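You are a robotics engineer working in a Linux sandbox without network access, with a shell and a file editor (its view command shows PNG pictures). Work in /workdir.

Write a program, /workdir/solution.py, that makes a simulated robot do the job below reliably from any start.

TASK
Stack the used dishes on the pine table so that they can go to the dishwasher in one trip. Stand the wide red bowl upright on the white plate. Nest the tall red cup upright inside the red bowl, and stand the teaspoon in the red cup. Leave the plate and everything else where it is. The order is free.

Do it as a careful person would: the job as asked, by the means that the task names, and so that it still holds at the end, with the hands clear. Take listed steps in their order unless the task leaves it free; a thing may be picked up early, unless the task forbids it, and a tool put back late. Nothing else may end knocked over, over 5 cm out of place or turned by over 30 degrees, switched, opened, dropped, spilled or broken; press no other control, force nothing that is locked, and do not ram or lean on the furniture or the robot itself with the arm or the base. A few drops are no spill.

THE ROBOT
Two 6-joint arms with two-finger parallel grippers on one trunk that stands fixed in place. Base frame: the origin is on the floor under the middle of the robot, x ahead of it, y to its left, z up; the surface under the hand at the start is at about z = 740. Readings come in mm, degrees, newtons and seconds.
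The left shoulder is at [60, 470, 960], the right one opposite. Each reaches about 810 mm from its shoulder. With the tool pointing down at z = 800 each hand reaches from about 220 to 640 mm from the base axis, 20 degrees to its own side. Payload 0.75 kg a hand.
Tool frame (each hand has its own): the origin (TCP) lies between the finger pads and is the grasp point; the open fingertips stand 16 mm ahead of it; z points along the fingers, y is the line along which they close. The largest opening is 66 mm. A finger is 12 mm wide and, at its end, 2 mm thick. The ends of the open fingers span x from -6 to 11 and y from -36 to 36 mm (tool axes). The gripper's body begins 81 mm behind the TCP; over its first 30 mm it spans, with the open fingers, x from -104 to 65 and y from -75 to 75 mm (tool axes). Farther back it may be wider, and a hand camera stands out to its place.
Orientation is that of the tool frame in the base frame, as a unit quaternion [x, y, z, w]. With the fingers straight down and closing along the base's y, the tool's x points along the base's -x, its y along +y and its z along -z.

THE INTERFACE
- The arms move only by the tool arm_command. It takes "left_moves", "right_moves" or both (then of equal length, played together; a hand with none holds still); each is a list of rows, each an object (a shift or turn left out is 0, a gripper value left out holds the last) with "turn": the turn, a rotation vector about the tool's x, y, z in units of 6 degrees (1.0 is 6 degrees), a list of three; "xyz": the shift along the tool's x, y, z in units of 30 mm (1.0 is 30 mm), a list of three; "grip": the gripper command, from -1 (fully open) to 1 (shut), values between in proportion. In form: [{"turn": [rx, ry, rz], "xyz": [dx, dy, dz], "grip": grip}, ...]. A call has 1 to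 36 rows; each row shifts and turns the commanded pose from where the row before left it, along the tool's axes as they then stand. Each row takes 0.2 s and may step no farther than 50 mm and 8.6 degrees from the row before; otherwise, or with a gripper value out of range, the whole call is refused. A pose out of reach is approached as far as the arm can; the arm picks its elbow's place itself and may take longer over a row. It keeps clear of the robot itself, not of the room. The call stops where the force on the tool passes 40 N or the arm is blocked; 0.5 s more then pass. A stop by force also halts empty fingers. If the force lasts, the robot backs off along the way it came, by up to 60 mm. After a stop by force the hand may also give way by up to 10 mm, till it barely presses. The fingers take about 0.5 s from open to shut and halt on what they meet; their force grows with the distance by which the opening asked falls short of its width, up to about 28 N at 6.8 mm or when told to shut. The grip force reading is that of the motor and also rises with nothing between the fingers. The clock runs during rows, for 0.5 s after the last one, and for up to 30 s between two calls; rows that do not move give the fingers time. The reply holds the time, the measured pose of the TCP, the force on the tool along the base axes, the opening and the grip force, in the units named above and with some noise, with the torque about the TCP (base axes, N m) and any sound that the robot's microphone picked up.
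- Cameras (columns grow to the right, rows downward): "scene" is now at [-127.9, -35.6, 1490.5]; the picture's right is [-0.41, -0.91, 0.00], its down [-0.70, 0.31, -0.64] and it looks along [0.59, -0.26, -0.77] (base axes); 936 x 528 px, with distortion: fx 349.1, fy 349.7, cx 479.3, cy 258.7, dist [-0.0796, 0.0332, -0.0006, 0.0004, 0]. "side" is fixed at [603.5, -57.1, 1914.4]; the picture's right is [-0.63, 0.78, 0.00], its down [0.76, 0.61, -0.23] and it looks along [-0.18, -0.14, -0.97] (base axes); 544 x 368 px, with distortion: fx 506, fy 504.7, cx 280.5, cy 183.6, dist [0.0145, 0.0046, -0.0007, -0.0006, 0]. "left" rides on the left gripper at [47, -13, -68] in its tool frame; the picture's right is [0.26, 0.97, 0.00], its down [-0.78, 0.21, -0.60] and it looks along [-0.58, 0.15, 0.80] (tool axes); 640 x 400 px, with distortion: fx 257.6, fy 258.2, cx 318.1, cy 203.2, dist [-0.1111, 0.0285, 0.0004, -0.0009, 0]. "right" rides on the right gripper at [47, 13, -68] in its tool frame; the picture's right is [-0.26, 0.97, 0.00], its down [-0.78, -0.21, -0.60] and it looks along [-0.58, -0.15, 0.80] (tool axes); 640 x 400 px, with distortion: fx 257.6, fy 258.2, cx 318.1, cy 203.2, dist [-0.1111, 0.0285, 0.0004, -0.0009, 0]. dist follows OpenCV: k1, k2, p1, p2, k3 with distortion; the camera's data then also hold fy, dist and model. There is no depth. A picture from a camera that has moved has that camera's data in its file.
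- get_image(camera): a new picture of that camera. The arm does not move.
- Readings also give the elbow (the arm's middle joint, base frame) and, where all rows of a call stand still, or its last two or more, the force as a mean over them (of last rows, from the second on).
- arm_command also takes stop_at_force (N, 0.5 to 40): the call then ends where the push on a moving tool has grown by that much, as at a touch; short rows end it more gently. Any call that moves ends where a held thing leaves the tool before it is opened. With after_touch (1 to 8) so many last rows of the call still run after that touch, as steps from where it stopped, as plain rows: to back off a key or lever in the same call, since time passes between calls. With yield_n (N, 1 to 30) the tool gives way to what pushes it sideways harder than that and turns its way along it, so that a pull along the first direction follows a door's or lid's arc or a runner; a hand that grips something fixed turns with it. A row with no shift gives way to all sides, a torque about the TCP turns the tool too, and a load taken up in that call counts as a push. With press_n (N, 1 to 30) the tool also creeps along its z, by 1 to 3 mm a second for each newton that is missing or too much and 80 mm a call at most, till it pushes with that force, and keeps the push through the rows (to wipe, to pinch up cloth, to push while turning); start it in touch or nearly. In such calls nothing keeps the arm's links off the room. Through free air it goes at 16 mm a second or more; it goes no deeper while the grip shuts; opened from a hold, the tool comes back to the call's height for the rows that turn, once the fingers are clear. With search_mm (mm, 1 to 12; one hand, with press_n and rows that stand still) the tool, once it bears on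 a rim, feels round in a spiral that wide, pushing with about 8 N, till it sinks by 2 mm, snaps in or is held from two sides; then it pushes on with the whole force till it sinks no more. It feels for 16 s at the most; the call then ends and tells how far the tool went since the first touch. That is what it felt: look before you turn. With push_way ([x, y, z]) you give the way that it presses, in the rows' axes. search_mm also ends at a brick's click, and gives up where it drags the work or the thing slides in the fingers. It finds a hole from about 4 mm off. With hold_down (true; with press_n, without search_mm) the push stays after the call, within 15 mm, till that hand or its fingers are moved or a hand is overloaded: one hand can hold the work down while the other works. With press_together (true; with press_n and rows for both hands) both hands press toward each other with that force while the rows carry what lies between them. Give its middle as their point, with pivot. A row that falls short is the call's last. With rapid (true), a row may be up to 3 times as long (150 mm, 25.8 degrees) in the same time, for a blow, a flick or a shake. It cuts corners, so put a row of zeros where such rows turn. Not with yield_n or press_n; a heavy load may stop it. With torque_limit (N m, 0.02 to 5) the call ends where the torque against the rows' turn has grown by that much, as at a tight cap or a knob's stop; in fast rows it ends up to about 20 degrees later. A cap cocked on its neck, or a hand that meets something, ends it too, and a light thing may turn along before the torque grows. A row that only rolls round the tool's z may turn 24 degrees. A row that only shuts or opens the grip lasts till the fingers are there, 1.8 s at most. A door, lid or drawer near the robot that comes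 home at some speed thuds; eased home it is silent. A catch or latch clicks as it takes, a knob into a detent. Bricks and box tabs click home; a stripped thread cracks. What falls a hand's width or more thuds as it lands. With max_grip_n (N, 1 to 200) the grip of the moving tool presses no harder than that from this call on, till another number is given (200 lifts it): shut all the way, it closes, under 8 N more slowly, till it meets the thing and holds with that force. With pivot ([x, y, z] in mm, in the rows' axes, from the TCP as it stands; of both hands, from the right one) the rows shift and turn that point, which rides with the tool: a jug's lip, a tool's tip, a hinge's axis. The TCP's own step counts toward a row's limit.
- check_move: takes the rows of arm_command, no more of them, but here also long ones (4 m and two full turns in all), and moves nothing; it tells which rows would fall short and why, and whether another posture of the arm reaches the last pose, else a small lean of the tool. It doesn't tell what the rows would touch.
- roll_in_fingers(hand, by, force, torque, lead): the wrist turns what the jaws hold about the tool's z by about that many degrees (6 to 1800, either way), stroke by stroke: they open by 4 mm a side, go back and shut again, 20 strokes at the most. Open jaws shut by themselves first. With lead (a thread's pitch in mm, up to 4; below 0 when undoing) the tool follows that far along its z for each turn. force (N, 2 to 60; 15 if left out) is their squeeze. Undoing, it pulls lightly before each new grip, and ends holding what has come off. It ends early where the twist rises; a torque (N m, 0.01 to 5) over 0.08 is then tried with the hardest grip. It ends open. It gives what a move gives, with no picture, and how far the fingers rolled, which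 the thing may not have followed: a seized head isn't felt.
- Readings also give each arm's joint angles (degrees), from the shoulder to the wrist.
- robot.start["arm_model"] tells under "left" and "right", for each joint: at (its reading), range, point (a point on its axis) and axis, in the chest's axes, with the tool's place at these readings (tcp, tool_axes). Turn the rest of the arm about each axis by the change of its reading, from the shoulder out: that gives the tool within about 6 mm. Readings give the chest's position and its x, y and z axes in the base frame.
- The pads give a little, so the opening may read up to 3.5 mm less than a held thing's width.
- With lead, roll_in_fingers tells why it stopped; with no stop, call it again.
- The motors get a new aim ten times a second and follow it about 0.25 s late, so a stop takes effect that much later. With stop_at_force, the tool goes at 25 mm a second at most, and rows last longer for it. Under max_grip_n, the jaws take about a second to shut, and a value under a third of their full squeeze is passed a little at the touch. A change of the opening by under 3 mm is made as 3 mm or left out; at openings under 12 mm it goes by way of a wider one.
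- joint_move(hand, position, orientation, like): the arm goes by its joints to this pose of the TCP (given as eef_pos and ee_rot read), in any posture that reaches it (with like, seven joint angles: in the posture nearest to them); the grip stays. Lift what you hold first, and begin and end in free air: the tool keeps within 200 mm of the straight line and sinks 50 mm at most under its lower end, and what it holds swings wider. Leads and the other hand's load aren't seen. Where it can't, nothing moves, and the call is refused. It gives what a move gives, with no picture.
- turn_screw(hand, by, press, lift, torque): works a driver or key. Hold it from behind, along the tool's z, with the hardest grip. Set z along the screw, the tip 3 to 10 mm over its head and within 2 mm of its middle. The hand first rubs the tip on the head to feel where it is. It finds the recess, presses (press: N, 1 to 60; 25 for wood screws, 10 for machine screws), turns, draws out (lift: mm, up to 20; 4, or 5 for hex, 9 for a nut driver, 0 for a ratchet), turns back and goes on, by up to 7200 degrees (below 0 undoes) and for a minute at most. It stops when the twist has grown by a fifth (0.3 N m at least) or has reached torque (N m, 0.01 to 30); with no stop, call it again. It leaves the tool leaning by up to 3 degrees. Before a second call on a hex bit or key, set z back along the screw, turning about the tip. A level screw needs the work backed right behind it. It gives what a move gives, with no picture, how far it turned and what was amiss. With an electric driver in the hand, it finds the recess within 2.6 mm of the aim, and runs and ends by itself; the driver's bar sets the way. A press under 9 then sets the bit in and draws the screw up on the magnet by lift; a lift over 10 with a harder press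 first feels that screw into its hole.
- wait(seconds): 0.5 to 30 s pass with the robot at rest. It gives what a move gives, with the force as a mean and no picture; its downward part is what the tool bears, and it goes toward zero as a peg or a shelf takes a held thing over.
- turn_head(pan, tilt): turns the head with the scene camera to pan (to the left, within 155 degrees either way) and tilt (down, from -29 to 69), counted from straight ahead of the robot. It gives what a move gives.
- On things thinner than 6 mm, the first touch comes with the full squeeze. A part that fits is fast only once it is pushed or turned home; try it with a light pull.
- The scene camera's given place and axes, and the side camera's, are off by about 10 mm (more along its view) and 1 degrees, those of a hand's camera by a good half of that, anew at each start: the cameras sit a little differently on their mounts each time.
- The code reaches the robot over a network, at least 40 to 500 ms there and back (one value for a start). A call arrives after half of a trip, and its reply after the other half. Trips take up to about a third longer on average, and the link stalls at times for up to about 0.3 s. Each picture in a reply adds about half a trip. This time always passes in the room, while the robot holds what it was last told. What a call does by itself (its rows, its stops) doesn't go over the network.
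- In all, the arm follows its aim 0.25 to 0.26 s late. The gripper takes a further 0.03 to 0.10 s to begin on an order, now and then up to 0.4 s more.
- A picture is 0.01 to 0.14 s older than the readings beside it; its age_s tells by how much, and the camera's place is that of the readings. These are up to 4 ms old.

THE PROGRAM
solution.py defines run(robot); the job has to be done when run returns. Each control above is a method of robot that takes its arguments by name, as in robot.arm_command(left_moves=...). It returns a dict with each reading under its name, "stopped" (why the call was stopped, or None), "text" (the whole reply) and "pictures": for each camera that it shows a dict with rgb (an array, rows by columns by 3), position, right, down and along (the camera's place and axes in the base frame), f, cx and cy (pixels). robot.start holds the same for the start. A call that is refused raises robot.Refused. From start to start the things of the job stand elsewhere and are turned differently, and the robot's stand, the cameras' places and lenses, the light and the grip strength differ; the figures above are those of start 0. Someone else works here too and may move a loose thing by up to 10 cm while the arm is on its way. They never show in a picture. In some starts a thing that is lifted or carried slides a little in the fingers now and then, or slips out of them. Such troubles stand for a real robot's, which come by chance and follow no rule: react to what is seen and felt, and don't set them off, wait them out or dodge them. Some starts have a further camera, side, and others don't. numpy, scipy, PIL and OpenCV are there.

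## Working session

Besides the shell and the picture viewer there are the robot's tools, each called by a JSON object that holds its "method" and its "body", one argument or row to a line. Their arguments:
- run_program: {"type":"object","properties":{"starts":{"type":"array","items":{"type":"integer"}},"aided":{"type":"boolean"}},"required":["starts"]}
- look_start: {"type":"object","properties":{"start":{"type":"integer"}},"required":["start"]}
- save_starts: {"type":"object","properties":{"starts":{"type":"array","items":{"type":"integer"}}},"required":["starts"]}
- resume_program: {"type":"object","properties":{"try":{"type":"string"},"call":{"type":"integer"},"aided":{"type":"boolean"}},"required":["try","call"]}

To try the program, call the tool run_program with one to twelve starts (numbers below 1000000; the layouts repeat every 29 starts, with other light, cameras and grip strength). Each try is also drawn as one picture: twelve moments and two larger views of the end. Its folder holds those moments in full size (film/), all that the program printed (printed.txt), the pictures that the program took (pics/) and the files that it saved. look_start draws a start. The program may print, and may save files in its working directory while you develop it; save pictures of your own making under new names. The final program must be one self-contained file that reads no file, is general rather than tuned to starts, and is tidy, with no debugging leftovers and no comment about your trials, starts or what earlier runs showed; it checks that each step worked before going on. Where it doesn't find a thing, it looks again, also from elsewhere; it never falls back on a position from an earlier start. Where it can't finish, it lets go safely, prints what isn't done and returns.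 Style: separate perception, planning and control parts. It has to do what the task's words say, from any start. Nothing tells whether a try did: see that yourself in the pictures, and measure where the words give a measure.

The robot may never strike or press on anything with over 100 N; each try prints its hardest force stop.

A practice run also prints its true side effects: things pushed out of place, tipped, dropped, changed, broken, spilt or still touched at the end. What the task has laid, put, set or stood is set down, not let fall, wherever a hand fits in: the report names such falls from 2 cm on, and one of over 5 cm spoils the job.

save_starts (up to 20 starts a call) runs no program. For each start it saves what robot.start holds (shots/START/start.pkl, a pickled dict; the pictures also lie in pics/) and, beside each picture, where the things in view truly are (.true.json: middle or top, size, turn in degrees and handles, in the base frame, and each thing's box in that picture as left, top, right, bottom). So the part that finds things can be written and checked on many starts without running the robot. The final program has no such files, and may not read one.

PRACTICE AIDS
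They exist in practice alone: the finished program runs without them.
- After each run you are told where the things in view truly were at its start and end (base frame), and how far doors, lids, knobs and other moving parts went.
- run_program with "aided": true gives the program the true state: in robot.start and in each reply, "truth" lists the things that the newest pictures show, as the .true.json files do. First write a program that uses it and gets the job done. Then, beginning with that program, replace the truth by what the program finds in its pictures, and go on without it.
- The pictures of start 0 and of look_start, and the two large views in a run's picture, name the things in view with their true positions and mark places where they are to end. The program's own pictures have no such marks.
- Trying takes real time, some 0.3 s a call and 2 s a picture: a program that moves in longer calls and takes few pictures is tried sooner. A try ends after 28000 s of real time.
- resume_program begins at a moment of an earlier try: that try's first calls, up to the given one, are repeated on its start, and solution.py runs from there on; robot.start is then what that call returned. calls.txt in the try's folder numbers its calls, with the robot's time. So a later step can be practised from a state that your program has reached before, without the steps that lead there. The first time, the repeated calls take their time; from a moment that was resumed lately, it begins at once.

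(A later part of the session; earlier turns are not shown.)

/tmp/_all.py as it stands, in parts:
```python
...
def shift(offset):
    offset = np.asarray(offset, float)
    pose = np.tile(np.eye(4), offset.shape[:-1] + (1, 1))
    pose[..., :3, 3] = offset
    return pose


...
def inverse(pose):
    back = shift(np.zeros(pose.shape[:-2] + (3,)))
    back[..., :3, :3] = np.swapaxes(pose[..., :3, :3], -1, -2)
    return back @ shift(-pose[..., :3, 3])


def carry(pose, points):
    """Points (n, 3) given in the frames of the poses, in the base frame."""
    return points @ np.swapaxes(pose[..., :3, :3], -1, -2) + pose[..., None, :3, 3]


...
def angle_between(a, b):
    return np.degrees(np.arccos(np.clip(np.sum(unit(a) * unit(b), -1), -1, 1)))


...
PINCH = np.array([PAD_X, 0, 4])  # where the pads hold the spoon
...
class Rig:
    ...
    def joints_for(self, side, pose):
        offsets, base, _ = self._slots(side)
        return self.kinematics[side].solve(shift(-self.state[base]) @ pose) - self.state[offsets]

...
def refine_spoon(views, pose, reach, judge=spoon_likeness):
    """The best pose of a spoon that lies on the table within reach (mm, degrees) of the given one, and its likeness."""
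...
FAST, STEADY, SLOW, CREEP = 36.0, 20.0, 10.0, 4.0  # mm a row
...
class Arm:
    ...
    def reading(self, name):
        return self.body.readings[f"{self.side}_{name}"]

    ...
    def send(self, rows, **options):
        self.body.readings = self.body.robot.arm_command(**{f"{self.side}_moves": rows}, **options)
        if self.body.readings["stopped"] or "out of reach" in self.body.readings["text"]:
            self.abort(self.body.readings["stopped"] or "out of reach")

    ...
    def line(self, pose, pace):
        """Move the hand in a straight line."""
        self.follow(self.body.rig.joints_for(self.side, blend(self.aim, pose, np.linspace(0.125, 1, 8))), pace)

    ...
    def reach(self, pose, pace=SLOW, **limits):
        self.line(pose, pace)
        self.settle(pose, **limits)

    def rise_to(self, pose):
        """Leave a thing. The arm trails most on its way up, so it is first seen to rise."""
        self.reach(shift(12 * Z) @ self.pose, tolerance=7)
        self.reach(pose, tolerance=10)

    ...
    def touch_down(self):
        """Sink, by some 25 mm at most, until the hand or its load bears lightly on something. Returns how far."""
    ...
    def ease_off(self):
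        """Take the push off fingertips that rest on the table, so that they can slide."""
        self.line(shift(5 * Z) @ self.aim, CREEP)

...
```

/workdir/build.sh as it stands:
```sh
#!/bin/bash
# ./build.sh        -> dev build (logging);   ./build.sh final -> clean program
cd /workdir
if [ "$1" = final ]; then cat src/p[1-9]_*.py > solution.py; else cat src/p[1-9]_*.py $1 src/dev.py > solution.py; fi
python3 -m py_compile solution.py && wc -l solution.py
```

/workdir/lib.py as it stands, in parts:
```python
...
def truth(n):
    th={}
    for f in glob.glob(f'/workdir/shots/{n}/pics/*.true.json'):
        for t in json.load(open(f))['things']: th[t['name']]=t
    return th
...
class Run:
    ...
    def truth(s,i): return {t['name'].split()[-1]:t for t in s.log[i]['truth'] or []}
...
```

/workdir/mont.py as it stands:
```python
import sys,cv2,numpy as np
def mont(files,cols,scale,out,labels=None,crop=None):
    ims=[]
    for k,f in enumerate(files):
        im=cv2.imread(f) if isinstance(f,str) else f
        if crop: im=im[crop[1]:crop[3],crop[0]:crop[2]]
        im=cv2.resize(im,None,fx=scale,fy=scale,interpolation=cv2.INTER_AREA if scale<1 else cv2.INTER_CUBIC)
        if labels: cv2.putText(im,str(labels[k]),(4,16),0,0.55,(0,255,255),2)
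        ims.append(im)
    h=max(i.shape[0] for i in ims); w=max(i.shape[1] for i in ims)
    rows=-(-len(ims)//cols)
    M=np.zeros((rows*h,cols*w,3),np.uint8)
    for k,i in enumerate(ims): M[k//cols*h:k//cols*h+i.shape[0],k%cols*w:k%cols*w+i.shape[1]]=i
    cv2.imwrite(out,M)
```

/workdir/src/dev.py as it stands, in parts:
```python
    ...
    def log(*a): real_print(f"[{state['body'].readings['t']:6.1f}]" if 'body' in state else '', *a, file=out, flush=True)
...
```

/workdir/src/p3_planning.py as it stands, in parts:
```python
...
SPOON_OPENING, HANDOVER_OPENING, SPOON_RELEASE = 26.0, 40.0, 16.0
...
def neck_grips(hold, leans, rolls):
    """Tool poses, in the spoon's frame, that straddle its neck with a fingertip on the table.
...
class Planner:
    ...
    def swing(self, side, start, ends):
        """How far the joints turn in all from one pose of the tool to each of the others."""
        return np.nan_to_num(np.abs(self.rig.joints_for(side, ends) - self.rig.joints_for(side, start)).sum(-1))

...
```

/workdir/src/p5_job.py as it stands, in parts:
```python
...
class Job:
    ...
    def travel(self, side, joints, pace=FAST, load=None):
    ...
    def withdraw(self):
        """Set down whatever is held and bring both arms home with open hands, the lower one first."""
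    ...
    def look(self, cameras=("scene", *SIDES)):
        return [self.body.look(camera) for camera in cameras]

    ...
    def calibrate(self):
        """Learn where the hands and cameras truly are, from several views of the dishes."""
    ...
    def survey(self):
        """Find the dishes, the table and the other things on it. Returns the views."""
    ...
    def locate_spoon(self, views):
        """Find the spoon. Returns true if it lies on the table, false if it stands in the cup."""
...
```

```bash
cd /workdir; sed -n 330,630p src/p2_perception.py
```

```text
        known = len(self.state)
        first_dish = known + 6 * len(views)
        spread = np.concatenate([self.VIEW_SPREAD[view.camera] for view in views]
                                + [np.array(dish.doubt)[[2, 2, 2, 0, 0, 1]] for dish in dishes])
        prior = np.diag(np.r_[np.zeros(known), 1 / spread**2])
        prior[:known, :known] = self.information
        mean = np.r_[self.state, np.zeros(len(spread))]
        guess = mean.copy()
        for i, view_turn in enumerate(turns or []):
            guess[known + 6 * i:known + 6 * i + 3] = view_turn

        def arrange():
            slopes = []
            for i, view in enumerate(views):
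                own = slice(known + 6 * i, known + 6 * i + 6)
                slopes.append(np.zeros((6, len(guess))))
                slopes[i][:, :known], slopes[i][:, own] = self.place(view, guess[:known]), np.eye(6)
                view.pose = twist_about(view.eye, guess[own]) @ view.pose
            return slopes, [replace(dish, pose=twist_about(dish.foot, twist) @ dish.pose)
                            for dish, twist in zip(dishes, guess[first_dish:].reshape(-1, 6))]

        slopes, fitted = arrange()
        for reach in reaches:
            matches = {(i, j): find_edges(view, dish, fitted[:j] + fitted[j + 1:], reach)
                       for (i, view), (j, dish) in product(enumerate(views), enumerate(fitted))}
            for _ in range(3):
                normal, pull = prior.copy(), prior @ (mean - guess)
                counts = np.zeros((len(dishes), 2))
                for (i, j), edges in matches.items():
                    world = carry(fitted[j].pose, edges.points)
                    pixels = views[i].project(world)
                    error = np.sum((pixels - edges.pixels) * edges.normals, 1)
                    gain = np.stack([np.sum((views[i].project(world + 0.1 * axis) - pixels) * edges.normals, 1)
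                                     for axis in (X, Y, Z)], 1) / 0.1
                    rows = -np.c_[np.radians(np.cross(world - views[i].eye, gain)), gain] @ slopes[i]
                    rows[:, first_dish + 6 * j:first_dish + 6 * j + 6] = \
                        np.c_[np.radians(np.cross(world - fitted[j].foot, gain)), gain]
                    noise = np.hypot(0.15 * reach, 0.4 * np.linalg.norm(gain, axis=1))
                    weight = 0.25 / (noise**2 + error**2 / 4)
                    normal += rows.T @ (rows * weight[:, None])
                    pull -= rows.T @ (error * weight)
                    counts[j] += np.sum(np.abs(error) < 3 * noise), edges.expected
                guess = guess + np.linalg.solve(normal, pull)
                slopes, fitted = arrange()

        surprise = (guess - mean) @ prior @ (guess - mean)
        if learn and counts[:, 0].sum() > 0.75 * counts[:, 1].sum() and surprise < 60:
            self.state = guess[:known]
            self.information = np.linalg.inv(np.linalg.inv(normal)[:known, :known])
        return fitted, counts


def resting(shape, pose):
    """A guess at a dish that is in no hand; on the table its height and tilt are sure."""
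    if pose[2, 3] < TABLE_Z + 3 and angle_between(pose[:3, 2], Z) < 4:
        return Dish(shape, shift([*pose[:2, 3], TABLE_Z]))
    return Dish(shape, pose, (30, 5, 5))


def guess_dish(views, shape, found):
    """The likeliest place of an upright dish by its colour: on its support, or anywhere on the table."""
    poses = shift(grid(np.arange(200, 900, 10), span(650, 10), [TABLE_Z]))
    bonus = np.zeros(len(poses))
    support = found.get(SUPPORT.get(shape))
    if support is not None:
        apart = np.linalg.norm(poses[:, :3, 3] - support.foot, axis=1) > support.shape.rim + shape.radii[0] - 10
        seats = shift(support.foot + grid(span(30, 6), span(30, 6), [SEAT[shape]]))
        poses, bonus = np.r_[poses[apart], seats], np.r_[bonus[apart], np.full(len(seats), 0.05)]
    scores = bonus + sum(likeness(view, evidence(view, shape, found.values()), shape, poses) for view in views)
    return resting(shape, poses[np.argmax(scores)]) if scores.max() > 0.3 else None


def tumbled_guesses(views, shape, others):
    """A few likely poses of a dish that may lean or lie in any way."""
    layers = [evidence(view, shape, others) for view in views]

    def poses(rows):
        """From the place of the middle and the turn about x and y."""
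        return shift(rows[:, :3]) @ spin(np.c_[rows[:, 3:], 0 * rows[:, 0]]) @ shift(-shape.height / 2 * Z)

    def score(rows):
        trials = poses(rows)
        sunk = np.maximum(TABLE_Z - carry(trials, shape.skin())[..., 2].min(1), 0)
        return sum(likeness(view, layer, shape, trials) for view, layer in zip(views, layers)) - 0.02 * sunk

    middles = grid(np.arange(200, 900, 16), span(650, 16), TABLE_Z + np.arange(35, 260, 16))
    red = sum(sample(evidence(view, shape, [], 2.0), view.project(middles)) for view in views)
    middles = middles[np.argsort(-red)[:min(np.sum(red > max(0.6 * red.max(), 0.5)), 700)]]
    if not len(middles):
        return []
    tilts = grid(span(110, 22), span(110, 22))
    trials = [np.c_[middles, np.tile(tilt, (len(middles), 1))] for tilt in tilts[np.linalg.norm(tilts, axis=1) < 115]]
    rows = np.array([rows[np.argmax(score(rows))] for rows in trials])
    guesses = []
    for row in rows[np.argsort(-score(rows))]:
        if len(guesses) < 4 and all(angle_between(poses(row[None])[0, :3, 2], guess.pose[:3, 2]) > 40 for guess in guesses):
            guesses.append(Dish(shape, poses(climb(score, row, [6, 6, 6, 7, 7], 2)[0][None])[0], (15, 15, 15)))
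    return guesses


def confirmed(rig, views, guesses, learn=False):
    """The guessed dishes whose outlines fit, and by how many points the matches outweigh the misses."""
    fitted, counts = rig.fit(views, list(guesses), learn) if guesses else ([], [])
    good = [(dish, 3 * matched - expected) for dish, (matched, expected) in zip(fitted, counts)
            if matched > max(0.6 * expected, 15)]
    return {dish.shape: dish for dish, _ in good}, {dish.shape: weight for dish, weight in good}


def find_dishes(rig, views, last, held=None, needed=()):
    """The dishes that the views show, given where they were and which one is in a hand.

    Each is tried where it should be, then where its colour points, and if it is needed in any other pose.
    """
    expected = {shape: resting(shape, dish.pose) for shape, dish in last.items()}
    if held:
        expected[held.shape] = held
    found, _ = confirmed(rig, views, expected.values(), True)

    guesses = {held.shape: held, **found} if held else dict(found)
    for shape in (PLATE, BOWL, CUP):
        guess = guesses.get(shape) or guess_dish(views, shape, guesses)
        if guess is not None:
            guesses[shape] = guess
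    if len(guesses) > len(found):
        unmoved = [expected[shape] if shape in found else guess for shape, guess in guesses.items()]
        found.update(confirmed(rig, views, unmoved, not found)[0])

    for shape in [shape for shape in (BOWL, CUP) if shape in needed and shape not in found]:
        others = list(found.values())
        options = tumbled_guesses(views, shape, others) + ([expected[shape]] if shape in expected else [])
        fits = [confirmed(rig, views, others + [option]) for option in options]
        dishes, _ = max(fits, key=lambda fit: fit[1].get(shape, 0), default=({}, {}))
        if shape in dishes:
            found[shape] = dishes[shape]
    return {shape: dish if held and shape is held.shape else replace(dish, pose=shift(dish.foot) @ upright_to(dish.pose[:3, 2]))
            for shape, dish in found.items()}


# ---- The table and the other things on it --------------------------------------------

FLOOR_PLAN = grid(np.arange(170, 1000, 10), span(800, 10), [TABLE_Z]).reshape(83, -1, 3)


def witnesses(views, points, dishes):
    """For each point: how many views show bare wood behind it, and how many something unknown."""
    votes = np.zeros((2,) + points.shape[:-1])
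    for view in views:
        known = np.max([view.maps["robot"], view.maps["red"]] + [view.silhouette(dish, 8) for dish in dishes], 0)
        pixels = view.project(points)
        wood = sample(view.maps["wood"], pixels) > 0.5
        votes += wood, ~wood & (sample(known, pixels) < 0.3) & view.shows(pixels)
    return votes


def find_table(wood, unknown):
    """For each cell of the floor plan, how far it lies inside the table's edge."""
    bare = cv2.morphologyEx(((wood >= 3) & (wood > 2 * unknown)).astype(np.uint8), cv2.MORPH_OPEN, np.ones((5, 5)))
    outlines, _ = cv2.findContours(bare, cv2.RETR_EXTERNAL, cv2.CHAIN_APPROX_SIMPLE)
    if not outlines:
        raise Trouble("the table is not in view")
    table = cv2.fillConvexPoly(0 * bare, cv2.convexHull(max(outlines, key=cv2.contourArea)), 1)
    return 10 * cv2.distanceTransform(np.pad(table, 1), cv2.DIST_L2, 5)[1:-1, 1:-1]


def find_clutter(views, table, dishes):
    """Points that fill the other things on the table: what two views show and none sees through."""
    cells = FLOOR_PLAN + np.arange(20, 121, 10)[:, None, None, None] * Z
    wood, unknown = witnesses(views, cells, dishes)
    filled = ((wood == 0) & (unknown >= 2) & (table > 0)).astype(np.uint8)
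    filled = np.array([cv2.morphologyEx(level, cv2.MORPH_OPEN, np.ones((3, 3))) for level in filled])
    filled[2:] = np.cumprod(filled[2:], 0)  # nothing floats
    return cKDTree(cells[filled > 0]) if filled.any() else None


# ---- The spoon: a thin steel thing that differs from the even ground on both sides ---

def spoon_likeness(view, poses, margin):
    """How well a spoon in each of the poses agrees with a view; margin (mm) is the slack allowed."""
    x = np.r_[2:96:6, 100:139:4]
    half, z = resample(SPOON[:, 1:], SPOON[:, 0], x).T
    seen = inverse(view.pose) @ poses
    centres = carry(seen, np.c_[x, 0 * x, z])
    pixels = view.pixels(centres)
    along = unit(pixels[..., -1:, :] - pixels[..., :1, :])
    across = along[..., ::-1] * [1, -1]
    scale = view.focus[0] / np.maximum(centres[..., 2:], 1)
    width = np.abs(np.sum((view.pixels(carry(seen, np.c_[x, half, z])) - pixels) * across, -1, keepdims=True))
    width = np.maximum(width, 0.3 * half[:, None] * scale)

    def tone(at):
        return sample(view.maps["tone"], at)

    def gap(a, b):
        return np.tanh(np.hypot(a[..., 0] - b[..., 0], a[..., 1] - b[..., 1]))

    def ground(edge, outward, scale):
        """The tone just outside an edge, and how even the ground is there."""
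        near, far = (tone(edge + outward * ((margin + 3 * k) * scale + 1.5 * (k + 1))) for k in (0, 1))
        return near, ramp(gap(near, far), 0.9, 0.25)

    (left, left_even), (right, right_even) = (ground(pixels + sign * width * across, sign * across, scale) for sign in (-1, 1))
    inner = [tone(pixels + sign * 0.6 * width * across) for sign in (-1, 1)]
    sides = sum(a[..., 2] * np.minimum(gap(a, left), gap(a, right)) for a in inner) / 2 * np.minimum(left_even, right_even)
    tips, tip_scale, outward = pixels[..., [0, -1], :], scale[..., [0, -1], :], along * [[-1], [1]]
    beyond, even = ground(tips + 2 * tip_scale * outward, outward, tip_scale)
    ends = tone(tips)[..., 2] * gap(tone(tips), beyond) * even
    weights = np.concatenate([view.shows(pixels, 6), 1.5 * view.shows(tips, 6)], -1)
    return np.sum(np.concatenate([sides, ends], -1) * weights, -1) / np.maximum(weights.sum(-1), 0.7 * len(x))


def lying_spoon(rows):
    """Poses of a spoon on the table, from the place of its middle and its heading."""
    rows = np.asarray(rows, float)
    return shift(rows * [1, 1, 0] + TABLE_Z * Z) @ turn(Z, rows[..., 2]) @ shift(-SPOON_MIDDLE)


def lying_likeness(view, poses, margin):
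    """The likeness of a spoon on the table; unlike the table's edge, it has wood on both sides."""
    flanks = [sample(view.maps["wood"], view.project(carry(poses, SPOON * [1, sign, 0] + 12 * sign * Y))).mean(-1)
              for sign in (-1, 1)]
    return spoon_likeness(view, poses, margin) * ramp(np.minimum(*flanks), 0.1, 0.35)


def refine_spoon(views, pose, reach, judge=spoon_likeness):
    """The best pose of a spoon that lies on the table within reach (mm, degrees) of the given one, and its likeness."""
    def score(margin):
        return lambda rows: sum(judge(view, lying_spoon(rows), margin) for view in views)

    row = np.r_[carry(pose, SPOON_MIDDLE[None])[0, :2], np.degrees(np.arctan2(pose[1, 0], pose[0, 0]))]
    rows = row + grid(*[span(reach, 3)] * 3)
    row = rows[np.argmax(score(3.0)(rows))]
    for margin, step in ((2.0, 1.5), (0.7, 1.0)):
        row, value = climb(score(margin), row, [step] * 3, 2)
    return lying_spoon(row), value


def turned_round(pose):
    return pose @ shift(2 * SPOON_MIDDLE) @ turn(Z, 180)


def find_spoon(views, table, refuted=()):
    """The pose of the spoon on the table and its likeness, trying every grey spot in reach as its bowl.

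    Refuted poses, where a close look showed no spoon, count for less.
    """
    def trust(poses):
        points = carry(poses, spoon_points())
        near = [np.linalg.norm(points - carry(pose, spoon_points()), axis=-1).max(-1) < 30 for pose in refuted]
        return (points[..., 0].mean(-1) > PLATFORM_FRONT) * 0.7 ** sum(near)

    cells = cv2.resize(FLOOR_PLAN, None, fx=2.5, fy=2.5) + 10 * Z
    inside = cv2.resize(cv2.dilate(table, np.ones((5, 5))), None, fx=2.5, fy=2.5) > 0
    inside &= (cells[..., 0] > PLATFORM_FRONT) & (np.hypot(cells[..., 0], np.abs(cells[..., 1]) - 250) < 850)
    spots = []
    for view in views:
        pixels = view.project(cells)
        grey, wood = sample(view.maps["tone"], pixels)[..., 2], sample(view.maps["wood"], pixels)
        spot = cv2.GaussianBlur(grey, (0, 0), 2) - cv2.GaussianBlur(grey, (0, 0), 6)
        spot *= (spot == cv2.dilate(spot, np.ones((9, 9)))) & (cv2.blur(wood, (25, 25)) > 0.3) & inside
        spots += list(cells.reshape(-1, 3)[np.argsort(-spot, axis=None)[:15]])
    poses = shift(np.array(spots))[:, None] @ turn(Z, np.arange(0, 360, 3.0)) @ shift([-118, 0, -10])
    scores = [trust(poses) * lying_likeness(view, poses, 5.0) for view in views]
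    guesses = {(k, np.argmax(score[k])) for score in (*scores, sum(scores)) for k in np.argsort(-score.max(1))[:3]}
    fits = [refine_spoon(views, poses[guess], 9, lying_likeness) for guess in sorted(guesses)]
    fits += [refine_spoon(views, turned_round(pose), 12, lying_likeness) for pose, _ in sorted(fits, key=lambda fit: -fit[1])[:3]]
    return max(((pose, trust(pose) * score) for pose, score in fits), key=lambda found: found[1])


def find_held_spoon(views, tool, grip):
    """How the tool holds the spoon, which may have swung and slid between the pads, and its likeness."""
    along = inverse(grip)[:3, 0]
    across = unit(np.cross(along, Y))

    def held(rows):
        """From its turns in and out of the pads' plane, and its shifts along, across and out of it."""
        return shift(PINCH) @ spin(rows[:, :2] @ [Y, across]) @ shift(rows[:, 2:] @ [along, across, Y] - PINCH) @ inverse(grip)

    def score(margin):
        return lambda rows: sum(spoon_likeness(view, tool @ held(rows), margin) for view in views) \
            - np.abs(rows) @ [0.006, 0.012, 0.008, 0.012, 0.015]

    trials = grid(span(24, 2), span(8, 2), span(15, 5), span(4, 4), [0])
    row, value = climb(score(2.0), trials[np.argmax(score(4.0)(trials))], [1, 1, 2, 1.5, 1], 2)
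    return inverse(held(row[None])[0]), value


def floor_cover(view, cup):
    """How much of the cup's dark floor is covered; a spoon there mirrors the bright wall. None if hidden."""
    floor = grid(span(CUP.floor_radius, 2), span(CUP.floor_radius, 2), [CUP.floor_height])
    floor = floor[np.hypot(*floor[:, :2].T) < CUP.floor_radius - 5]
    eye = cup.local(view.eye)
    at_mouth = floor + (eye - floor) * (CUP.height - CUP.floor_height) / (eye[2] - CUP.floor_height)
    in_sight = np.hypot(*at_mouth[:, :2].T) < CUP.rim - 6
    if in_sight.mean() < 0.6:
        return None
    red = sample(view.image[..., 0], view.project(carry(cup.pose, floor[in_sight])))
    return np.mean(red > 1.6 * np.percentile(red, 25) + 8)
```

```bash
cd /workdir; cat > t40.py <<'E'
from lib import *
for n in range(29):
    t = {x['name']: x for x in truth(n)}
    s = t['teaspoon']; print(n, s['centre'], s['yaw'], round(np.hypot(s['centre'][0]-60, s['centre'][1]-470)))
E
python3 t40.py; cat lib.py | head -60; for d in runs/028_*; do echo $d; grep -n "move_spoon\|locate_spoon" $d/out.txt | head -2; done; head -5 runs/028_start13/calls.txt
```

```text
import sys,pickle,json,time,glob,os
from mont import mont
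_src=''.join(open(f).read() for f in sorted(glob.glob('/workdir/src/p[1-9]_*.py')))
open('/tmp/_all.py','w').write(_src)
exec(compile(_src,'/tmp/_all.py','exec'))
np.set_printoptions(suppress=True,precision=1,linewidth=220)
NM={'side plate':PLATE,'red bowl':BOWL,'red cup':CUP}
def start(n): return pickle.load(open(f'/workdir/shots/{n}/start.pkl','rb'))
def truth(n):
    th={}
    for f in glob.glob(f'/workdir/shots/{n}/pics/*.true.json'):
        for t in json.load(open(f))['things']: th[t['name']]=t
    return th
def readT(r,side):
    T=np.eye(4); T[:3,:3]=Rotation.from_quat(r[side+'_ee_rot']).as_matrix(); T[:3,3]=r[side+'_eef_pos']; return T
def bgr(v): return np.ascontiguousarray(v.image[:,:,::-1].astype(np.uint8))
def dots(im,px,col=(0,255,0),s=1,r=1):
    for p in np.reshape(px,(-1,2)):
        if np.all(np.abs(p)<5000): cv2.circle(im,(int((p[0]+.5)*s*16-8),int((p[1]+.5)*s*16-8)),int(r*16),col,-1,cv2.LINE_AA,4)
SH={s.name:s for s in (PLATE,BOWL,CUP)}
def rundir(n): return sorted(glob.glob(f'/workdir/runs/{int(n):03d}_*'))[0] if str(n).isdigit() else glob.glob(f'/workdir/runs/{n}*')[0]
class Run:
    def __init__(s,n):
        s.dir=rundir(n); d=pickle.load(open(s.dir+'/log.pkl','rb')); s.log=d['log']; s.kin={k:Kinematics(d['model'][k],np.array(d['chest'])) for k in SIDES}
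    def rig(s,i):
        r=Rig(s.kin); r.state=s.log[i]['state'].copy(); r.information=s.log[i]['info'].copy(); return r
    def view(s,i):
        l=s.log[i]; v=View(l['cam'],dict(l['pic'],rgb=cv2.imdecode(l['png'],1)[:,:,::-1]),l['q'].get(l['cam'])); s.body(i).place(v); v.n=i; return v
    def body(s,i):
        import types
        b=Body.__new__(Body); b.rig=s.rig(i); l=s.log[i]
        b.arms={k:types.SimpleNamespace(joints=l['q'][k],opening=l['w'][k],pose=b.rig.hand_pose(k,l['q'][k])) for k in SIDES}; return b
    def groups(s,word='fit'):
        import re
        for line in open(s.dir+'/out.txt'):
            m=re.search(r'   '+word+r" (\[.*?\])",line)
            if m: yield [int(x[1:]) for x in eval(m.group(1))],line
    def truth(s,i): return {t['name'].split()[-1]:t for t in s.log[i]['truth'] or []}
    def draw(s,i,sc=1,over=True):
        l=s.log[i]; v=s.view(i); im=cv2.resize(bgr(v),None,fx=sc,fy=sc,interpolation=cv2.INTER_CUBIC)
        if 'pose' in l and over:
            v.pose=l['pose']
            for n,T in l.get('dishes',[]):
                d=Dish(SH[n],T); dots(im,v.project(carry(T,outline(d.shape,d.local(v.eye))[0][::2])),(0,255,0) if n!='cup' else (255,255,0),sc,.8)
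            if l.get('spoon') is not None: dots(im,v.project(carry(l['spoon'],spoon_points())),(255,0,255),sc,.7)
        return im
    def show(s,idx,cols=3,sc=1,out='/workdir/v/a.png',over=True):
        ims=[]
        for i in idx:
            im=s.draw(i,sc,over)
            if s.log[i]['cam']=='scene': im=im[int(40*sc):int(440*sc),int(150*sc):int(790*sc)]
            ims.append(im)
        mont(ims,cols,1,out,[f"{i} {s.log[i]['cam']} t{s.log[i]['t']:.0f}" for i in idx])
def crop(r,i,point,half,sc,over=True):
    im=r.draw(i,sc,over); v=r.view(i); c=((v.project(np.array(point,float))+.5)*sc).astype(int); h=int(half*sc)
    im=cv2.copyMakeBorder(im,2000,2000,2000,2000,cv2.BORDER_CONSTANT); c=np.clip(c,-1000,3500)+2000
    return im[c[1]-h:c[1]+h,c[0]-h:c[0]+h].copy()
def crops(r,idx,point,half=70,sc=3,cols=3,over=True):
    mont([crop(r,i,point,half,sc,over) for i in idx],cols,1,'/workdir/v/a.png',[f"{i} {r.log[i]['cam']}" for i in idx])
runs/028_start100
174:[ 221.3] locate_spoon
177:[ 221.3] move_spoon
runs/028_start102
111:[ 133.0] locate_spoon
114:[ 133.0] move_spoon
runs/028_start104
113:[ 147.9] locate_spoon
116:[ 147.9] move_spoon
runs/028_start105
108:[ 123.2] locate_spoon
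111:[ 123.2] move_spoon
runs/028_start107
117:[ 126.9] locate_spoon
120:[ 126.9] move_spoon
runs/028_start109
115:[ 144.6] locate_spoon
118:[ 144.6] move_spoon
runs/028_start13
121:[ 152.4] locate_spoon
124:[ 152.4] move_spoon
runs/028_start26
120:[ 141.6] locate_spoon
123:[ 141.6] move_spoon
runs/028_start61
112:[ 130.3] locate_spoon
115:[ 130.3] move_spoon
runs/028_start7
112:[ 131.4] locate_spoon
115:[ 131.4] move_spoon
runs/028_start71
118:[ 128.5] locate_spoon
121:[ 128.5] move_spoon
runs/028_start74
119:[ 157.4] locate_spoon
122:[ 157.4] move_spoon
1 3.3 s arm_command
2 6.5 s arm_command
3 7.7 s turn_head
4 8.0 s get_image
5 8.6 s get_imageTraceback (most recent call last):
  File "/workdir/t40.py", line 3, in <module>
    t = {x['name']: x for x in truth(n)}
         ~^^^^^^^^
TypeError: string indices must be integers, not 'str'
```

```bash
cd /workdir; cat > t40.py <<'E'
from lib import *
for n in range(29):
    s = truth(n)['teaspoon']; print(n, s['centre'], s['yaw'], round(np.hypot(s['centre'][0]-60, s['centre'][1]-470)))
E
python3 t40.py
```

```text
0 [269.0, -46.0, 747.0] -169.0 557
1 [297.0, 295.0, 747.0] 36.0 295
2 [277.0, 72.0, 747.0] 88.0 453
3 [319.0, 227.0, 747.0] -10.0 355
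4 [325.0, 164.0, 747.0] 133.0 405
5 [484.0, 187.0, 747.0] 12.0 510
6 [276.0, 181.0, 747.0] -159.0 361
7 [320.0, 210.0, 747.0] -62.0 368
8 [349.0, 278.0, 747.0] 18.0 347
9 [310.0, 73.0, 747.0] -143.0 469
10 [376.0, 142.0, 747.0] -9.0 455
11 [377.0, 226.0, 747.0] -179.0 400
12 [484.0, 59.0, 747.0] 106.0 591
13 [588.0, 218.0, 747.0] -54.0 585
14 [391.0, 343.0, 747.0] -81.0 355
15 [477.0, 43.0, 747.0] 148.0 597
16 [424.0, 257.0, 747.0] -79.0 422
17 [312.0, 53.0, 747.0] -135.0 487
18 [363.0, 46.0, 747.0] 42.0 521
19 [305.0, 106.0, 747.0] 33.0 439
20 [294.0, 286.0, 747.0] 110.0 298
21 [372.0, 199.0, 747.0] 109.0 413
22 [337.0, 155.0, 747.0] 123.0 419
23 [385.0, 245.0, 747.0] -103.0 395
24 [349.0, 47.0, 747.0] -88.0 512
25 [322.0, 79.0, 747.0] 89.0 471
26 [670.0, 214.0, 747.0] 95.0 662
27 [353.0, 57.0, 747.0] 59.0 506
28 [272.0, 359.0, 747.0] -88.0 239
```

```bash
cd /workdir; cat > src/x7.py <<'E'

def dev_hooks(wrap, log, LOG, state):
    def work(self):
        self.withdraw(); self.calibrate(); views = self.survey(); self.locate_spoon(views)
        arm = self.arms['left']; rng = np.random.default_rng(int(self.scene.spoon[0, 3]))
        conds = [(h, o, m) for h in (56., 62., 68., 76.) for o in (0, 3, -3) for m in ('fast', 'slow')]
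        def tilt(): return ([t['tilt'] for t in state['truth'] if t['name'] == 'teaspoon'] or [-1])[0]
        for k in rng.permutation(len(conds)):
            hold, off, mode = conds[k]
            try:
                grips = neck_grips(hold, [-22.5, -15, -7.5, 0, 7.5], [0])
                picks = self.planner.picks('left', self.scene, grips)
                if not picks: log('RESULT no picks'); continue
                grip = min((g for _, g in picks), key=lambda g: self.planner.swing('left', arm.pose, (self.scene.spoon @ g)[None])[0])
                self.travel('left', self.rig.joints_for('left', shift(45 * Z) @ self.scene.spoon @ grip)); arm.grip(40)
                views = self.look(['left']); pose, sc = refine_spoon(views, self.scene.spoon, 27); self.scene.spoon = pose
                t0 = tilt()
                if t0 > 100: log('RESULT flipped'); break
                target = pose @ shift(off * Y) @ grip
                arm.reach(shift(14 * Z) @ target, tolerance=3); arm.grip(SPOON_OPENING)
                arm.reach(shift(8 * Z) @ target, tolerance=2); arm.touch_down(); arm.ease_off()
                pose, sc = refine_spoon(self.look(['left']), pose, 3)
                rel = inverse(pose) @ arm.pose; ws = []
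                if mode == 'slow':
                    for f in (10, 16, 200): arm.send([{'grip': 1.0}], max_grip_n=f); ws.append((arm.opening, arm.reading("grip_force")))
                else: arm.grip(0); ws.append((arm.opening, arm.reading("grip_force")))
                self.look(['left']); t1 = tilt()
                arm.line(shift(25 * Z) @ arm.pose, SLOW); w2 = arm.opening; self.look(['left']); t2 = tilt()
                log(f'RESULT {hold:.0f} {mode} off {off:2d} seen {carry(rel, PINCH[None])[0]} roll {90 - angle_between(rel[:3, 1], Z):5.1f} lean {angle_between(grip[:3, 2], X) - 90:.0f} w {ws} up {w2} tilt {t0} -> {t1} -> {t2}')
                arm.reach(shift(8 * Z) @ target, tolerance=3); arm.touch_down(); arm.ease_off()
                arm.grip(SPOON_OPENING); arm.rise_to(shift(45 * Z) @ arm.pose)
            except Trouble as e: log('RESULT trouble', e); arm.grip(40)
    Job.work = work
E
./build.sh src/x7.py
```

```text
2162 solution.py
```

{"method": "run_program", "body": {
  "starts": [108,23,16,22],
  "aided": true
}}

```text
start 108: the program ran to its end; ended at 328 s after 291 calls; force stops 0; side effects: none; picture: runs/030_start108/film.png
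truly, at the start (base frame, mm): red bowl middle [511.0, 194.0, 785.0], turned 97.0 degrees; side plate middle [308.0, -82.0, 750.0], turned 92.0 degrees; red cup middle [530.0, -212.0, 813.0], turned -180.0 degrees; teaspoon middle [372.0, 199.0, 747.0], turned 109.0 degrees
truly, at the end (base frame, mm): red bowl middle [511.0, 194.0, 785.0], turned 97.0 degrees; side plate middle [308.0, -82.0, 750.0], turned 92.0 degrees; red cup middle [530.0, -212.0, 813.0], turned -180.0 degrees; teaspoon middle [391.0, 194.0, 747.0], turned 113.0 degrees; sponge middle [705.0, 210.0, 756.0]

start 23: the program ran to its end; ended at 675 s after 577 calls; force stops 0; side effects: none; picture: runs/030_start23/film.png
truly, at the start (base frame, mm): red bowl middle [682.0, 143.0, 785.0], turned 12.0 degrees; side plate middle [328.0, 15.0, 750.0], turned -80.0 degrees; red cup middle [526.0, -266.0, 813.0], turned 61.0 degrees; teaspoon middle [385.0, 245.0, 747.0], turned -103.0 degrees
truly, at the end (base frame, mm): red bowl middle [682.0, 143.0, 785.0], turned 12.0 degrees; side plate middle [328.0, 15.0, 750.0], turned -80.0 degrees; red cup middle [526.0, -266.0, 813.0], turned 61.0 degrees; teaspoon middle [373.0, 252.0, 747.0], turned -67.0 degrees; sponge middle [705.0, 410.0, 756.0]

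start 16: the program ran to its end; ended at 616 s after 577 calls; force stops 0; side effects: none; picture: runs/030_start16/film.png
truly, at the start (base frame, mm): red bowl middle [566.0, 231.0, 785.0], turned -179.0 degrees; side plate middle [390.0, 18.0, 750.0], turned -92.0 degrees; red cup middle [587.0, -166.0, 813.0], turned 78.0 degrees; teaspoon middle [424.0, 257.0, 747.0], turned -79.0 degrees
truly, at the end (base frame, mm): red bowl middle [566.0, 231.0, 785.0], turned -179.0 degrees; side plate middle [390.0, 18.0, 750.0], turned -92.0 degrees; red cup middle [587.0, -166.0, 813.0], turned 78.0 degrees; teaspoon middle [430.0, 251.0, 747.0], turned -73.0 degrees; sponge middle [705.0, 260.0, 756.0]; milk jug middle [865.0, 263.0, 790.0], turned -80.0 degrees

start 22: the program ran to its end; ended at 656 s after 638 calls; force stops 0; side effects: none; picture: runs/030_start22/film.png
truly, at the start (base frame, mm): red bowl middle [618.0, -104.0, 785.0], turned -46.0 degrees; side plate middle [333.0, -64.0, 750.0], turned -99.0 degrees; red cup middle [611.0, -294.0, 813.0], turned -34.0 degrees; teaspoon middle [337.0, 155.0, 747.0], turned 123.0 degrees
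truly, at the end (base frame, mm): red bowl middle [618.0, -104.0, 785.0], turned -46.0 degrees; side plate middle [333.0, -64.0, 750.0], turned -99.0 degrees; red cup middle [611.0, -294.0, 813.0], turned -34.0 degrees; teaspoon middle [340.0, 139.0, 747.0], turned 147.0 degrees; sponge middle [655.0, 260.0, 756.0]
```

```bash
cd /workdir; grep -h RESULT runs/030*/out.txt | cut -c17- | sort | cut -c1-200
```

```text
56 fast off  0 seen [56.3 -0.2 12.5] roll   0.2 lean -7 w [(5.9, 21.1)] up 5.9 tilt 13 -> 13 -> 15
56 fast off  0 seen [56.8 -0.5 13.3] roll  -0.1 lean 0 w [(5.6, 28.2)] up 5.6 tilt 5 -> 5 -> 4
56 fast off  0 seen [58.5 -0.2 15. ] roll  -0.0 lean -7 w [(5.8, 33.4)] up 5.8 tilt 0 -> 0 -> 2
56 fast off  3 seen [52.   2.3 13.4] roll  -0.3 lean 0 w [(5.9, 27.7)] up 5.9 tilt 0 -> 1 -> 1
56 fast off  3 seen [56.6  3.9 12. ] roll   0.2 lean 0 w [(5.7, 21.1)] up 5.7 tilt 18 -> 10 -> 10
56 fast off  3 seen [56.9  3.5 14.1] roll  -0.0 lean 0 w [(5.8, 32.9)] up 5.8 tilt 18 -> 18 -> 18
56 fast off -3 seen [54.8 -3.2 15.7] roll  -0.0 lean -7 w [(5.8, 32.5)] up 5.8 tilt 13 -> 15 -> 15
56 fast off -3 seen [55.3 -3.4 12.6] roll  -0.1 lean 0 w [(5.9, 20.9)] up 5.9 tilt 13 -> 12 -> 14
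56 fast off -3 seen [55.9 -2.8 14.7] roll  -0.0 lean 22 w [(5.9, 31.7)] up 5.9 tilt 0 -> 4 -> 6
56 fast off -3 seen [56.7 -4.  14. ] roll   0.3 lean 0 w [(5.6, 27.9)] up 5.6 tilt 18 -> 17 -> 16
56 slow off  0 seen [52.1 -0.7 13.2] roll   0.2 lean 0 w [(6.2, 13.2), (5.9, 17.0), (5.6, 27.9)] up 5.6 tilt 18 -> 16 -> 15
56 slow off  0 seen [56.6 -0.5 12.4] roll  -0.1 lean -7 w [(6.1, 11.4), (5.9, 21.1), (5.9, 20.8)] up 5.9 tilt 18 -> 17 -> 16
56 slow off  0 seen [57.2  0.2 15.5] roll   0.1 lean -7 w [(6.5, 8.9), (6.1, 17.4), (5.8, 33.3)] up 5.8 tilt 5 -> 4 -> 4
56 slow off  3 seen [55.7  3.3 13.7] roll   0.2 lean 0 w [(5.9, 12.2), (5.6, 16.1), (5.3, 28.0)] up 6.7 tilt 18 -> 12 -> 17
56 slow off  3 seen [58.6  3.1 15.1] roll   0.0 lean -7 w [(6.1, 10.7), (5.8, 15.6), (5.8, 32.8)] up 5.8 tilt 18 -> 17 -> 17
56 slow off  3 seen [59.4  4.5 12.8] roll   0.1 lean -7 w [(5.9, 10.7), (5.5, 20.6), (5.5, 20.6)] up 5.3 tilt 1 -> 13 -> 15
56 slow off -3 seen [54.1 -4.2 13.8] roll  -0.2 lean 0 w [(5.9, 12.2), (5.9, 16.7), (5.6, 27.5)] up 5.6 tilt 18 -> 17 -> 16
56 slow off -3 seen [58.7 -1.2 12.7] roll   0.2 lean 0 w [(6.3, 11.3), (6.1, 19.8), (6.1, 19.9)] up 6.1 tilt 5 -> 4 -> 3
56 slow off -3 seen [62.  -2.6 15. ] roll  -0.1 lean 7 w [(5.8, 11.1), (5.8, 15.9), (5.4, 33.4)] up 5.4 tilt 0 -> 18 -> 19
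62 fast off  0 seen [61.1 -1.2 13.6] roll   0.1 lean 0 w [(5.3, 28.6)] up 5.3 tilt 18 -> 17 -> 16
62 fast off  0 seen [63.1 -0.4 15.3] roll   0.0 lean -7 w [(5.4, 33.2)] up 5.4 tilt 18 -> 18 -> 18
62 fast off  0 seen [66.9  0.3 12.7] roll  -0.1 lean -7 w [(5.3, 21.2)] up 5.3 tilt 0 -> 0 -> 1
62 fast off  3 seen [61.6  2.9 13.2] roll   0.4 lean 0 w [(5.3, 28.7)] up 5.3 tilt 5 -> 0 -> 1
62 fast off  3 seen [61.8  2.8 12. ] roll   0.1 lean 0 w [(5.5, 21.0)] up 5.3 tilt 13 -> 15 -> 17
62 fast off  3 seen [65.   2.8 14.6] roll  -0.1 lean 7 w [(5.8, 32.7)] up 5.4 tilt 0 -> 1 -> 2
62 fast off -3 seen [59.  -3.8 13.3] roll  -0.0 lean 0 w [(5.3, 27.9)] up 5.3 tilt 5 -> 6 -> 5
62 fast off -3 seen [61.  -2.9 14.6] roll  -0.2 lean 22 w [(5.7, 32.1)] up 5.7 tilt 5 -> 4 -> 4
62 fast off -3 seen [63.1 -3.5 12.9] roll  -0.1 lean -7 w [(5.5, 21.2)] up 5.5 tilt 18 -> 16 -> 15
62 fast off -3 seen [64.2 -2.6 14.9] roll  -0.1 lean -7 w [(5.4, 32.9)] up 5.4 tilt 5 -> 7 -> 7
62 slow off  0 seen [56.9  0.4 13.4] roll   0.4 lean 0 w [(5.6, 11.8), (5.6, 16.7), (5.3, 28.1)] up 5.3 tilt 18 -> 18 -> 17
62 slow off  0 seen [60.5  0.8 15.1] roll   0.0 lean -7 w [(6.1, 11.8), (5.8, 16.0), (5.8, 32.7)] up 5.4 tilt 5 -> 8 -> 7
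62 slow off  0 seen [61.9  1.4 13.2] roll   0.3 lean -7 w [(5.9, 11.1), (5.5, 21.4), (5.5, 20.7)] up 5.5 tilt 0 -> 1 -> 2
62 slow off  0 seen [63.   0.  14.6] roll   0.1 lean 22 w [(5.9, 10.9), (5.7, 15.7), (5.4, 31.9)] up 5.4 tilt 3 -> 3 -> 4
62 slow off  3 seen [61.7  3.  13.6] roll   0.0 lean 0 w [(5.6, 12.4), (5.3, 16.3), (5.0, 28.1)] up 5.0 tilt 18 -> 7 -> 6
62 slow off  3 seen [62.7  3.7 12.6] roll   0.3 lean -7 w [(5.7, 20.0), (5.5, 20.8), (5.7, 21.0)] up 5.5 tilt 18 -> 2 -> 1
62 slow off  3 seen [63.5  3.2 14.7] roll   0.1 lean -7 w [(6.1, 10.9), (5.8, 15.8), (5.4, 33.0)] up 5.4 tilt 0 -> 1 -> 2
62 slow off -3 seen [60.5 -3.9 12.6] roll  -0.1 lean -7 w [(5.5, 10.9), (5.3, 20.7), (5.3, 21.5)] up 5.3 tilt 0 -> 18 -> 18
62 slow off -3 seen [62.3 -1.8 15.2] roll   0.1 lean -7 w [(6.1, 10.3), (5.8, 16.0), (5.8, 32.9)] up 5.4 tilt 5 -> 4 -> 4
62 slow off -3 seen [63.7 -4.1 13.7] roll   0.2 lean 0 w [(5.9, 9.4), (5.6, 16.0), (5.3, 28.1)] up 5.3 tilt 18 -> 18 -> 17
62 slow off -3 seen [65.4 -2.3 14.5] roll   0.0 lean 22 w [(5.9, 10.3), (5.7, 15.6), (5.4, 31.6)] up 5.4 tilt 0 -> 1 -> 2
68 fast off  0 seen [65.7 -0.6 13.2] roll   0.4 lean 0 w [(5.3, 28.3)] up 5.3 tilt 5 -> 3 -> 2
68 fast off  0 seen [66.3  0.6 13. ] roll  -0.1 lean -7 w [(5.1, 21.1)] up 5.1 tilt 0 -> 0 -> 1
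68 fast off  0 seen [69.4  1.3 14.9] roll  -0.2 lean -7 w [(5.0, 32.9)] up 5.0 tilt 18 -> 15 -> 14
68 fast off  3 seen [68.   4.6 15.2] roll  -0.1 lean -7 w [(5.4, 32.9)] up 5.4 tilt 5 -> 3 -> 3
68 fast off  3 seen [68.7  3.3 12.6] roll  -0.1 lean 0 w [(5.1, 21.1)] up 5.1 tilt 13 -> 18 -> 20
68 fast off  3 seen [71.6  3.9 13.7] roll   0.1 lean 0 w [(5.0, 28.0)] up 5.0 tilt 0 -> 2 -> 2
68 fast off -3 seen [64.9 -4.6 13.4] roll   0.1 lean 0 w [(5.0, 28.0)] up 5.0 tilt 18 -> 18 -> 17
68 fast off -3 seen [68.2 -4.4 12. ] roll  -0.2 lean 0 w [(5.1, 21.5)] up 5.1 tilt 18 -> 20 -> 19
68 fast off -3 seen [68.4 -1.1 15.1] roll   0.3 lean 22 w [(5.1, 31.6)] up 5.1 tilt 5 -> 3 -> 4
68 fast off -3 seen [68.5 -2.8 14.9] roll   0.1 lean -7 w [(5.0, 32.6)] up 5.0 tilt 0 -> 10 -> 9
68 slow off  0 seen [64.5 -1.7 13.5] roll   0.1 lean 0 w [(5.3, 11.1), (5.3, 16.1), (5.0, 28.3)] up 5.0 tilt 18 -> 18 -> 17
68 slow off  0 seen [68.   1.1 13.1] roll   0.4 lean -7 w [(5.3, 10.7), (5.1, 21.1), (5.1, 20.9)] up 5.1 tilt 18 -> 17 -> 17
68 slow off  0 seen [70.6 -0.2 15. ] roll  -0.0 lean -7 w [(5.4, 10.0), (5.0, 16.0), (5.0, 32.7)] up 5.0 tilt 18 -> 17 -> 17
68 slow off  3 seen [64.9  2.3 13.5] roll   0.0 lean 0 w [(5.3, 12.1), (5.3, 16.3), (5.0, 27.9)] up 5.0 tilt 0 -> 8 -> 9
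68 slow off  3 seen [70.3  2.9 12.6] roll  -0.1 lean 0 w [(5.5, 10.2), (5.1, 20.7), (5.1, 21.1)] up 5.1 tilt 13 -> 14 -> 15
68 slow off  3 seen [70.7  4.  14.7] roll   0.0 lean -7 w [(5.4, 11.2), (5.0, 15.9), (5.0, 33.0)] up 5.0 tilt 5 -> 9 -> 10
68 slow off -3 seen [66.7 -2.7 13.5] roll   0.1 lean 0 w [(5.3, 12.2), (5.0, 16.5), (4.8, 27.7)] up 5.0 tilt 13 -> 3 -> 4
68 slow off -3 seen [67.7 -3.  13.2] roll  -0.1 lean -7 w [(5.5, 9.6), (5.1, 20.9), (5.1, 21.1)] up 5.1 tilt 18 -> 17 -> 17
68 slow off -3 seen [72.3 -3.6 15.5] roll   0.1 lean -7 w [(5.4, 11.2), (5.0, 16.1), (4.7, 32.4)] up 4.7 tilt 0 -> 18 -> 18
76 fast off  0 seen [70.7  0.  14.7] roll   0.1 lean 15 w [(4.9, 32.3)] up 4.9 tilt 5 -> 3 -> 4
76 fast off  0 seen [74.   1.5 13.1] roll   0.4 lean 0 w [(4.5, 28.2)] up 4.5 tilt 5 -> 0 -> 2
76 fast off  0 seen [77.5  0.1 15.2] roll  -0.0 lean -7 w [(4.3, 32.8)] up 4.3 tilt 5 -> 11 -> 10
76 fast off  3 seen [71.6  2.3 13.7] roll   0.1 lean 0 w [(4.8, 27.9)] up 4.8 tilt 18 -> 6 -> 6
76 fast off  3 seen [75.3  3.3 14.8] roll   0.3 lean -7 w [(4.7, 32.9)] up 4.7 tilt 18 -> 6 -> 5
76 fast off  3 seen [75.5  3.7 13.3] roll   0.1 lean -7 w [(4.8, 21.1)] up 4.8 tilt 18 -> 3 -> 1
76 fast off  3 seen [75.7  2.6 14.1] roll   0.4 lean 15 w [(4.6, 32.5)] up 4.6 tilt 5 -> 4 -> 3
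76 fast off -3 seen [72.6 -2.8 13.6] roll   0.3 lean 0 w [(4.5, 28.0)] up 4.2 tilt 0 -> 12 -> 11
76 fast off -3 seen [75.2 -2.  14.4] roll  -0.2 lean 22 w [(4.6, 32.1)] up 4.6 tilt 0 -> 9 -> 9
76 fast off -3 seen [75.6 -3.2 15.7] roll   0.1 lean -7 w [(4.3, 33.2)] up 4.3 tilt 5 -> 12 -> 12
76 fast off -3 seen [76.7 -3.  12.6] roll   0.2 lean -7 w [(0.0, 20.9)] up 0.0 tilt 18 -> 89 -> 89
76 slow off  0 seen [73.1 -0.2 13.8] roll  -0.2 lean 0 w [(5.3, 11.5), (5.0, 16.4), (4.8, 28.6)] up 4.8 tilt 5 -> 5 -> 3
76 slow off  0 seen [74.5  0.6 15.4] roll  -0.3 lean -7 w [(5.0, 11.8), (5.0, 15.0), (4.7, 33.2)] up 4.7 tilt 13 -> 12 -> 12
76 slow off  0 seen [76.5 -2.7 14.2] roll   0.2 lean 15 w [(5.4, 11.9), (5.1, 15.9), (4.9, 31.8)] up 4.9 tilt 0 -> 2 -> 4
76 slow off  0 seen [78.4 -0.8 13.1] roll  -0.1 lean -7 w [(4.9, 11.1), (4.8, 21.2), (4.8, 20.1)] up 4.8 tilt 1 -> 0 -> 1
76 slow off  3 seen [72.2  2.7 13.3] roll   0.2 lean 0 w [(5.3, 12.5), (5.0, 16.5), (5.0, 27.9)] up 5.0 tilt 18 -> 1 -> 2
76 slow off  3 seen [75.7  1.9 15.1] roll  -0.2 lean 22 w [(5.1, 11.0), (4.9, 15.2), (4.6, 32.3)] up 4.6 tilt 5 -> 7 -> 6
76 slow off  3 seen [78.3  2.3 14.8] roll   0.2 lean -7 w [(5.0, 11.2), (5.0, 16.0), (4.7, 32.4)] up 4.7 tilt 18 -> 1 -> 2
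76 slow off  3 seen [78.5  4.2 11.9] roll  -0.1 lean 0 w [(0.2, 5.0), (0.2, 5.1), (0.2, 4.7)] up 0.2 tilt 5 -> 88 -> 89
76 slow off -3 seen [71.3 -4.9 14.6] roll  -0.1 lean 22 w [(5.1, 11.2), (5.1, 15.8), (4.6, 32.1)] up 4.6 tilt 13 -> 17 -> 19
76 slow off -3 seen [71.6 -3.  13.5] roll   0.2 lean 0 w [(0.0, 14.4), (0.0, 14.4), (0.0, 14.8)] up 0.0 tilt 0 -> 91 -> 89
76 slow off -3 seen [74.9 -4.2 12.4] roll  -0.4 lean -7 w [(4.9, 11.3), (4.8, 21.1), (4.6, 20.9)] up 4.6 tilt 1 -> 14 -> 13
76 slow off -3 seen [79.2 -3.2 14.3] roll   0.1 lean 0 w [(4.7, 11.3), (4.7, 16.0), (0.0, 32.7)] up 0.0 tilt 0 -> 89 -> 89
no picks
no picks
no picks
no picks
no picks
no picks
no picks
no picks
no picks
no picks
no picks
no picks
no picks
no picks
```

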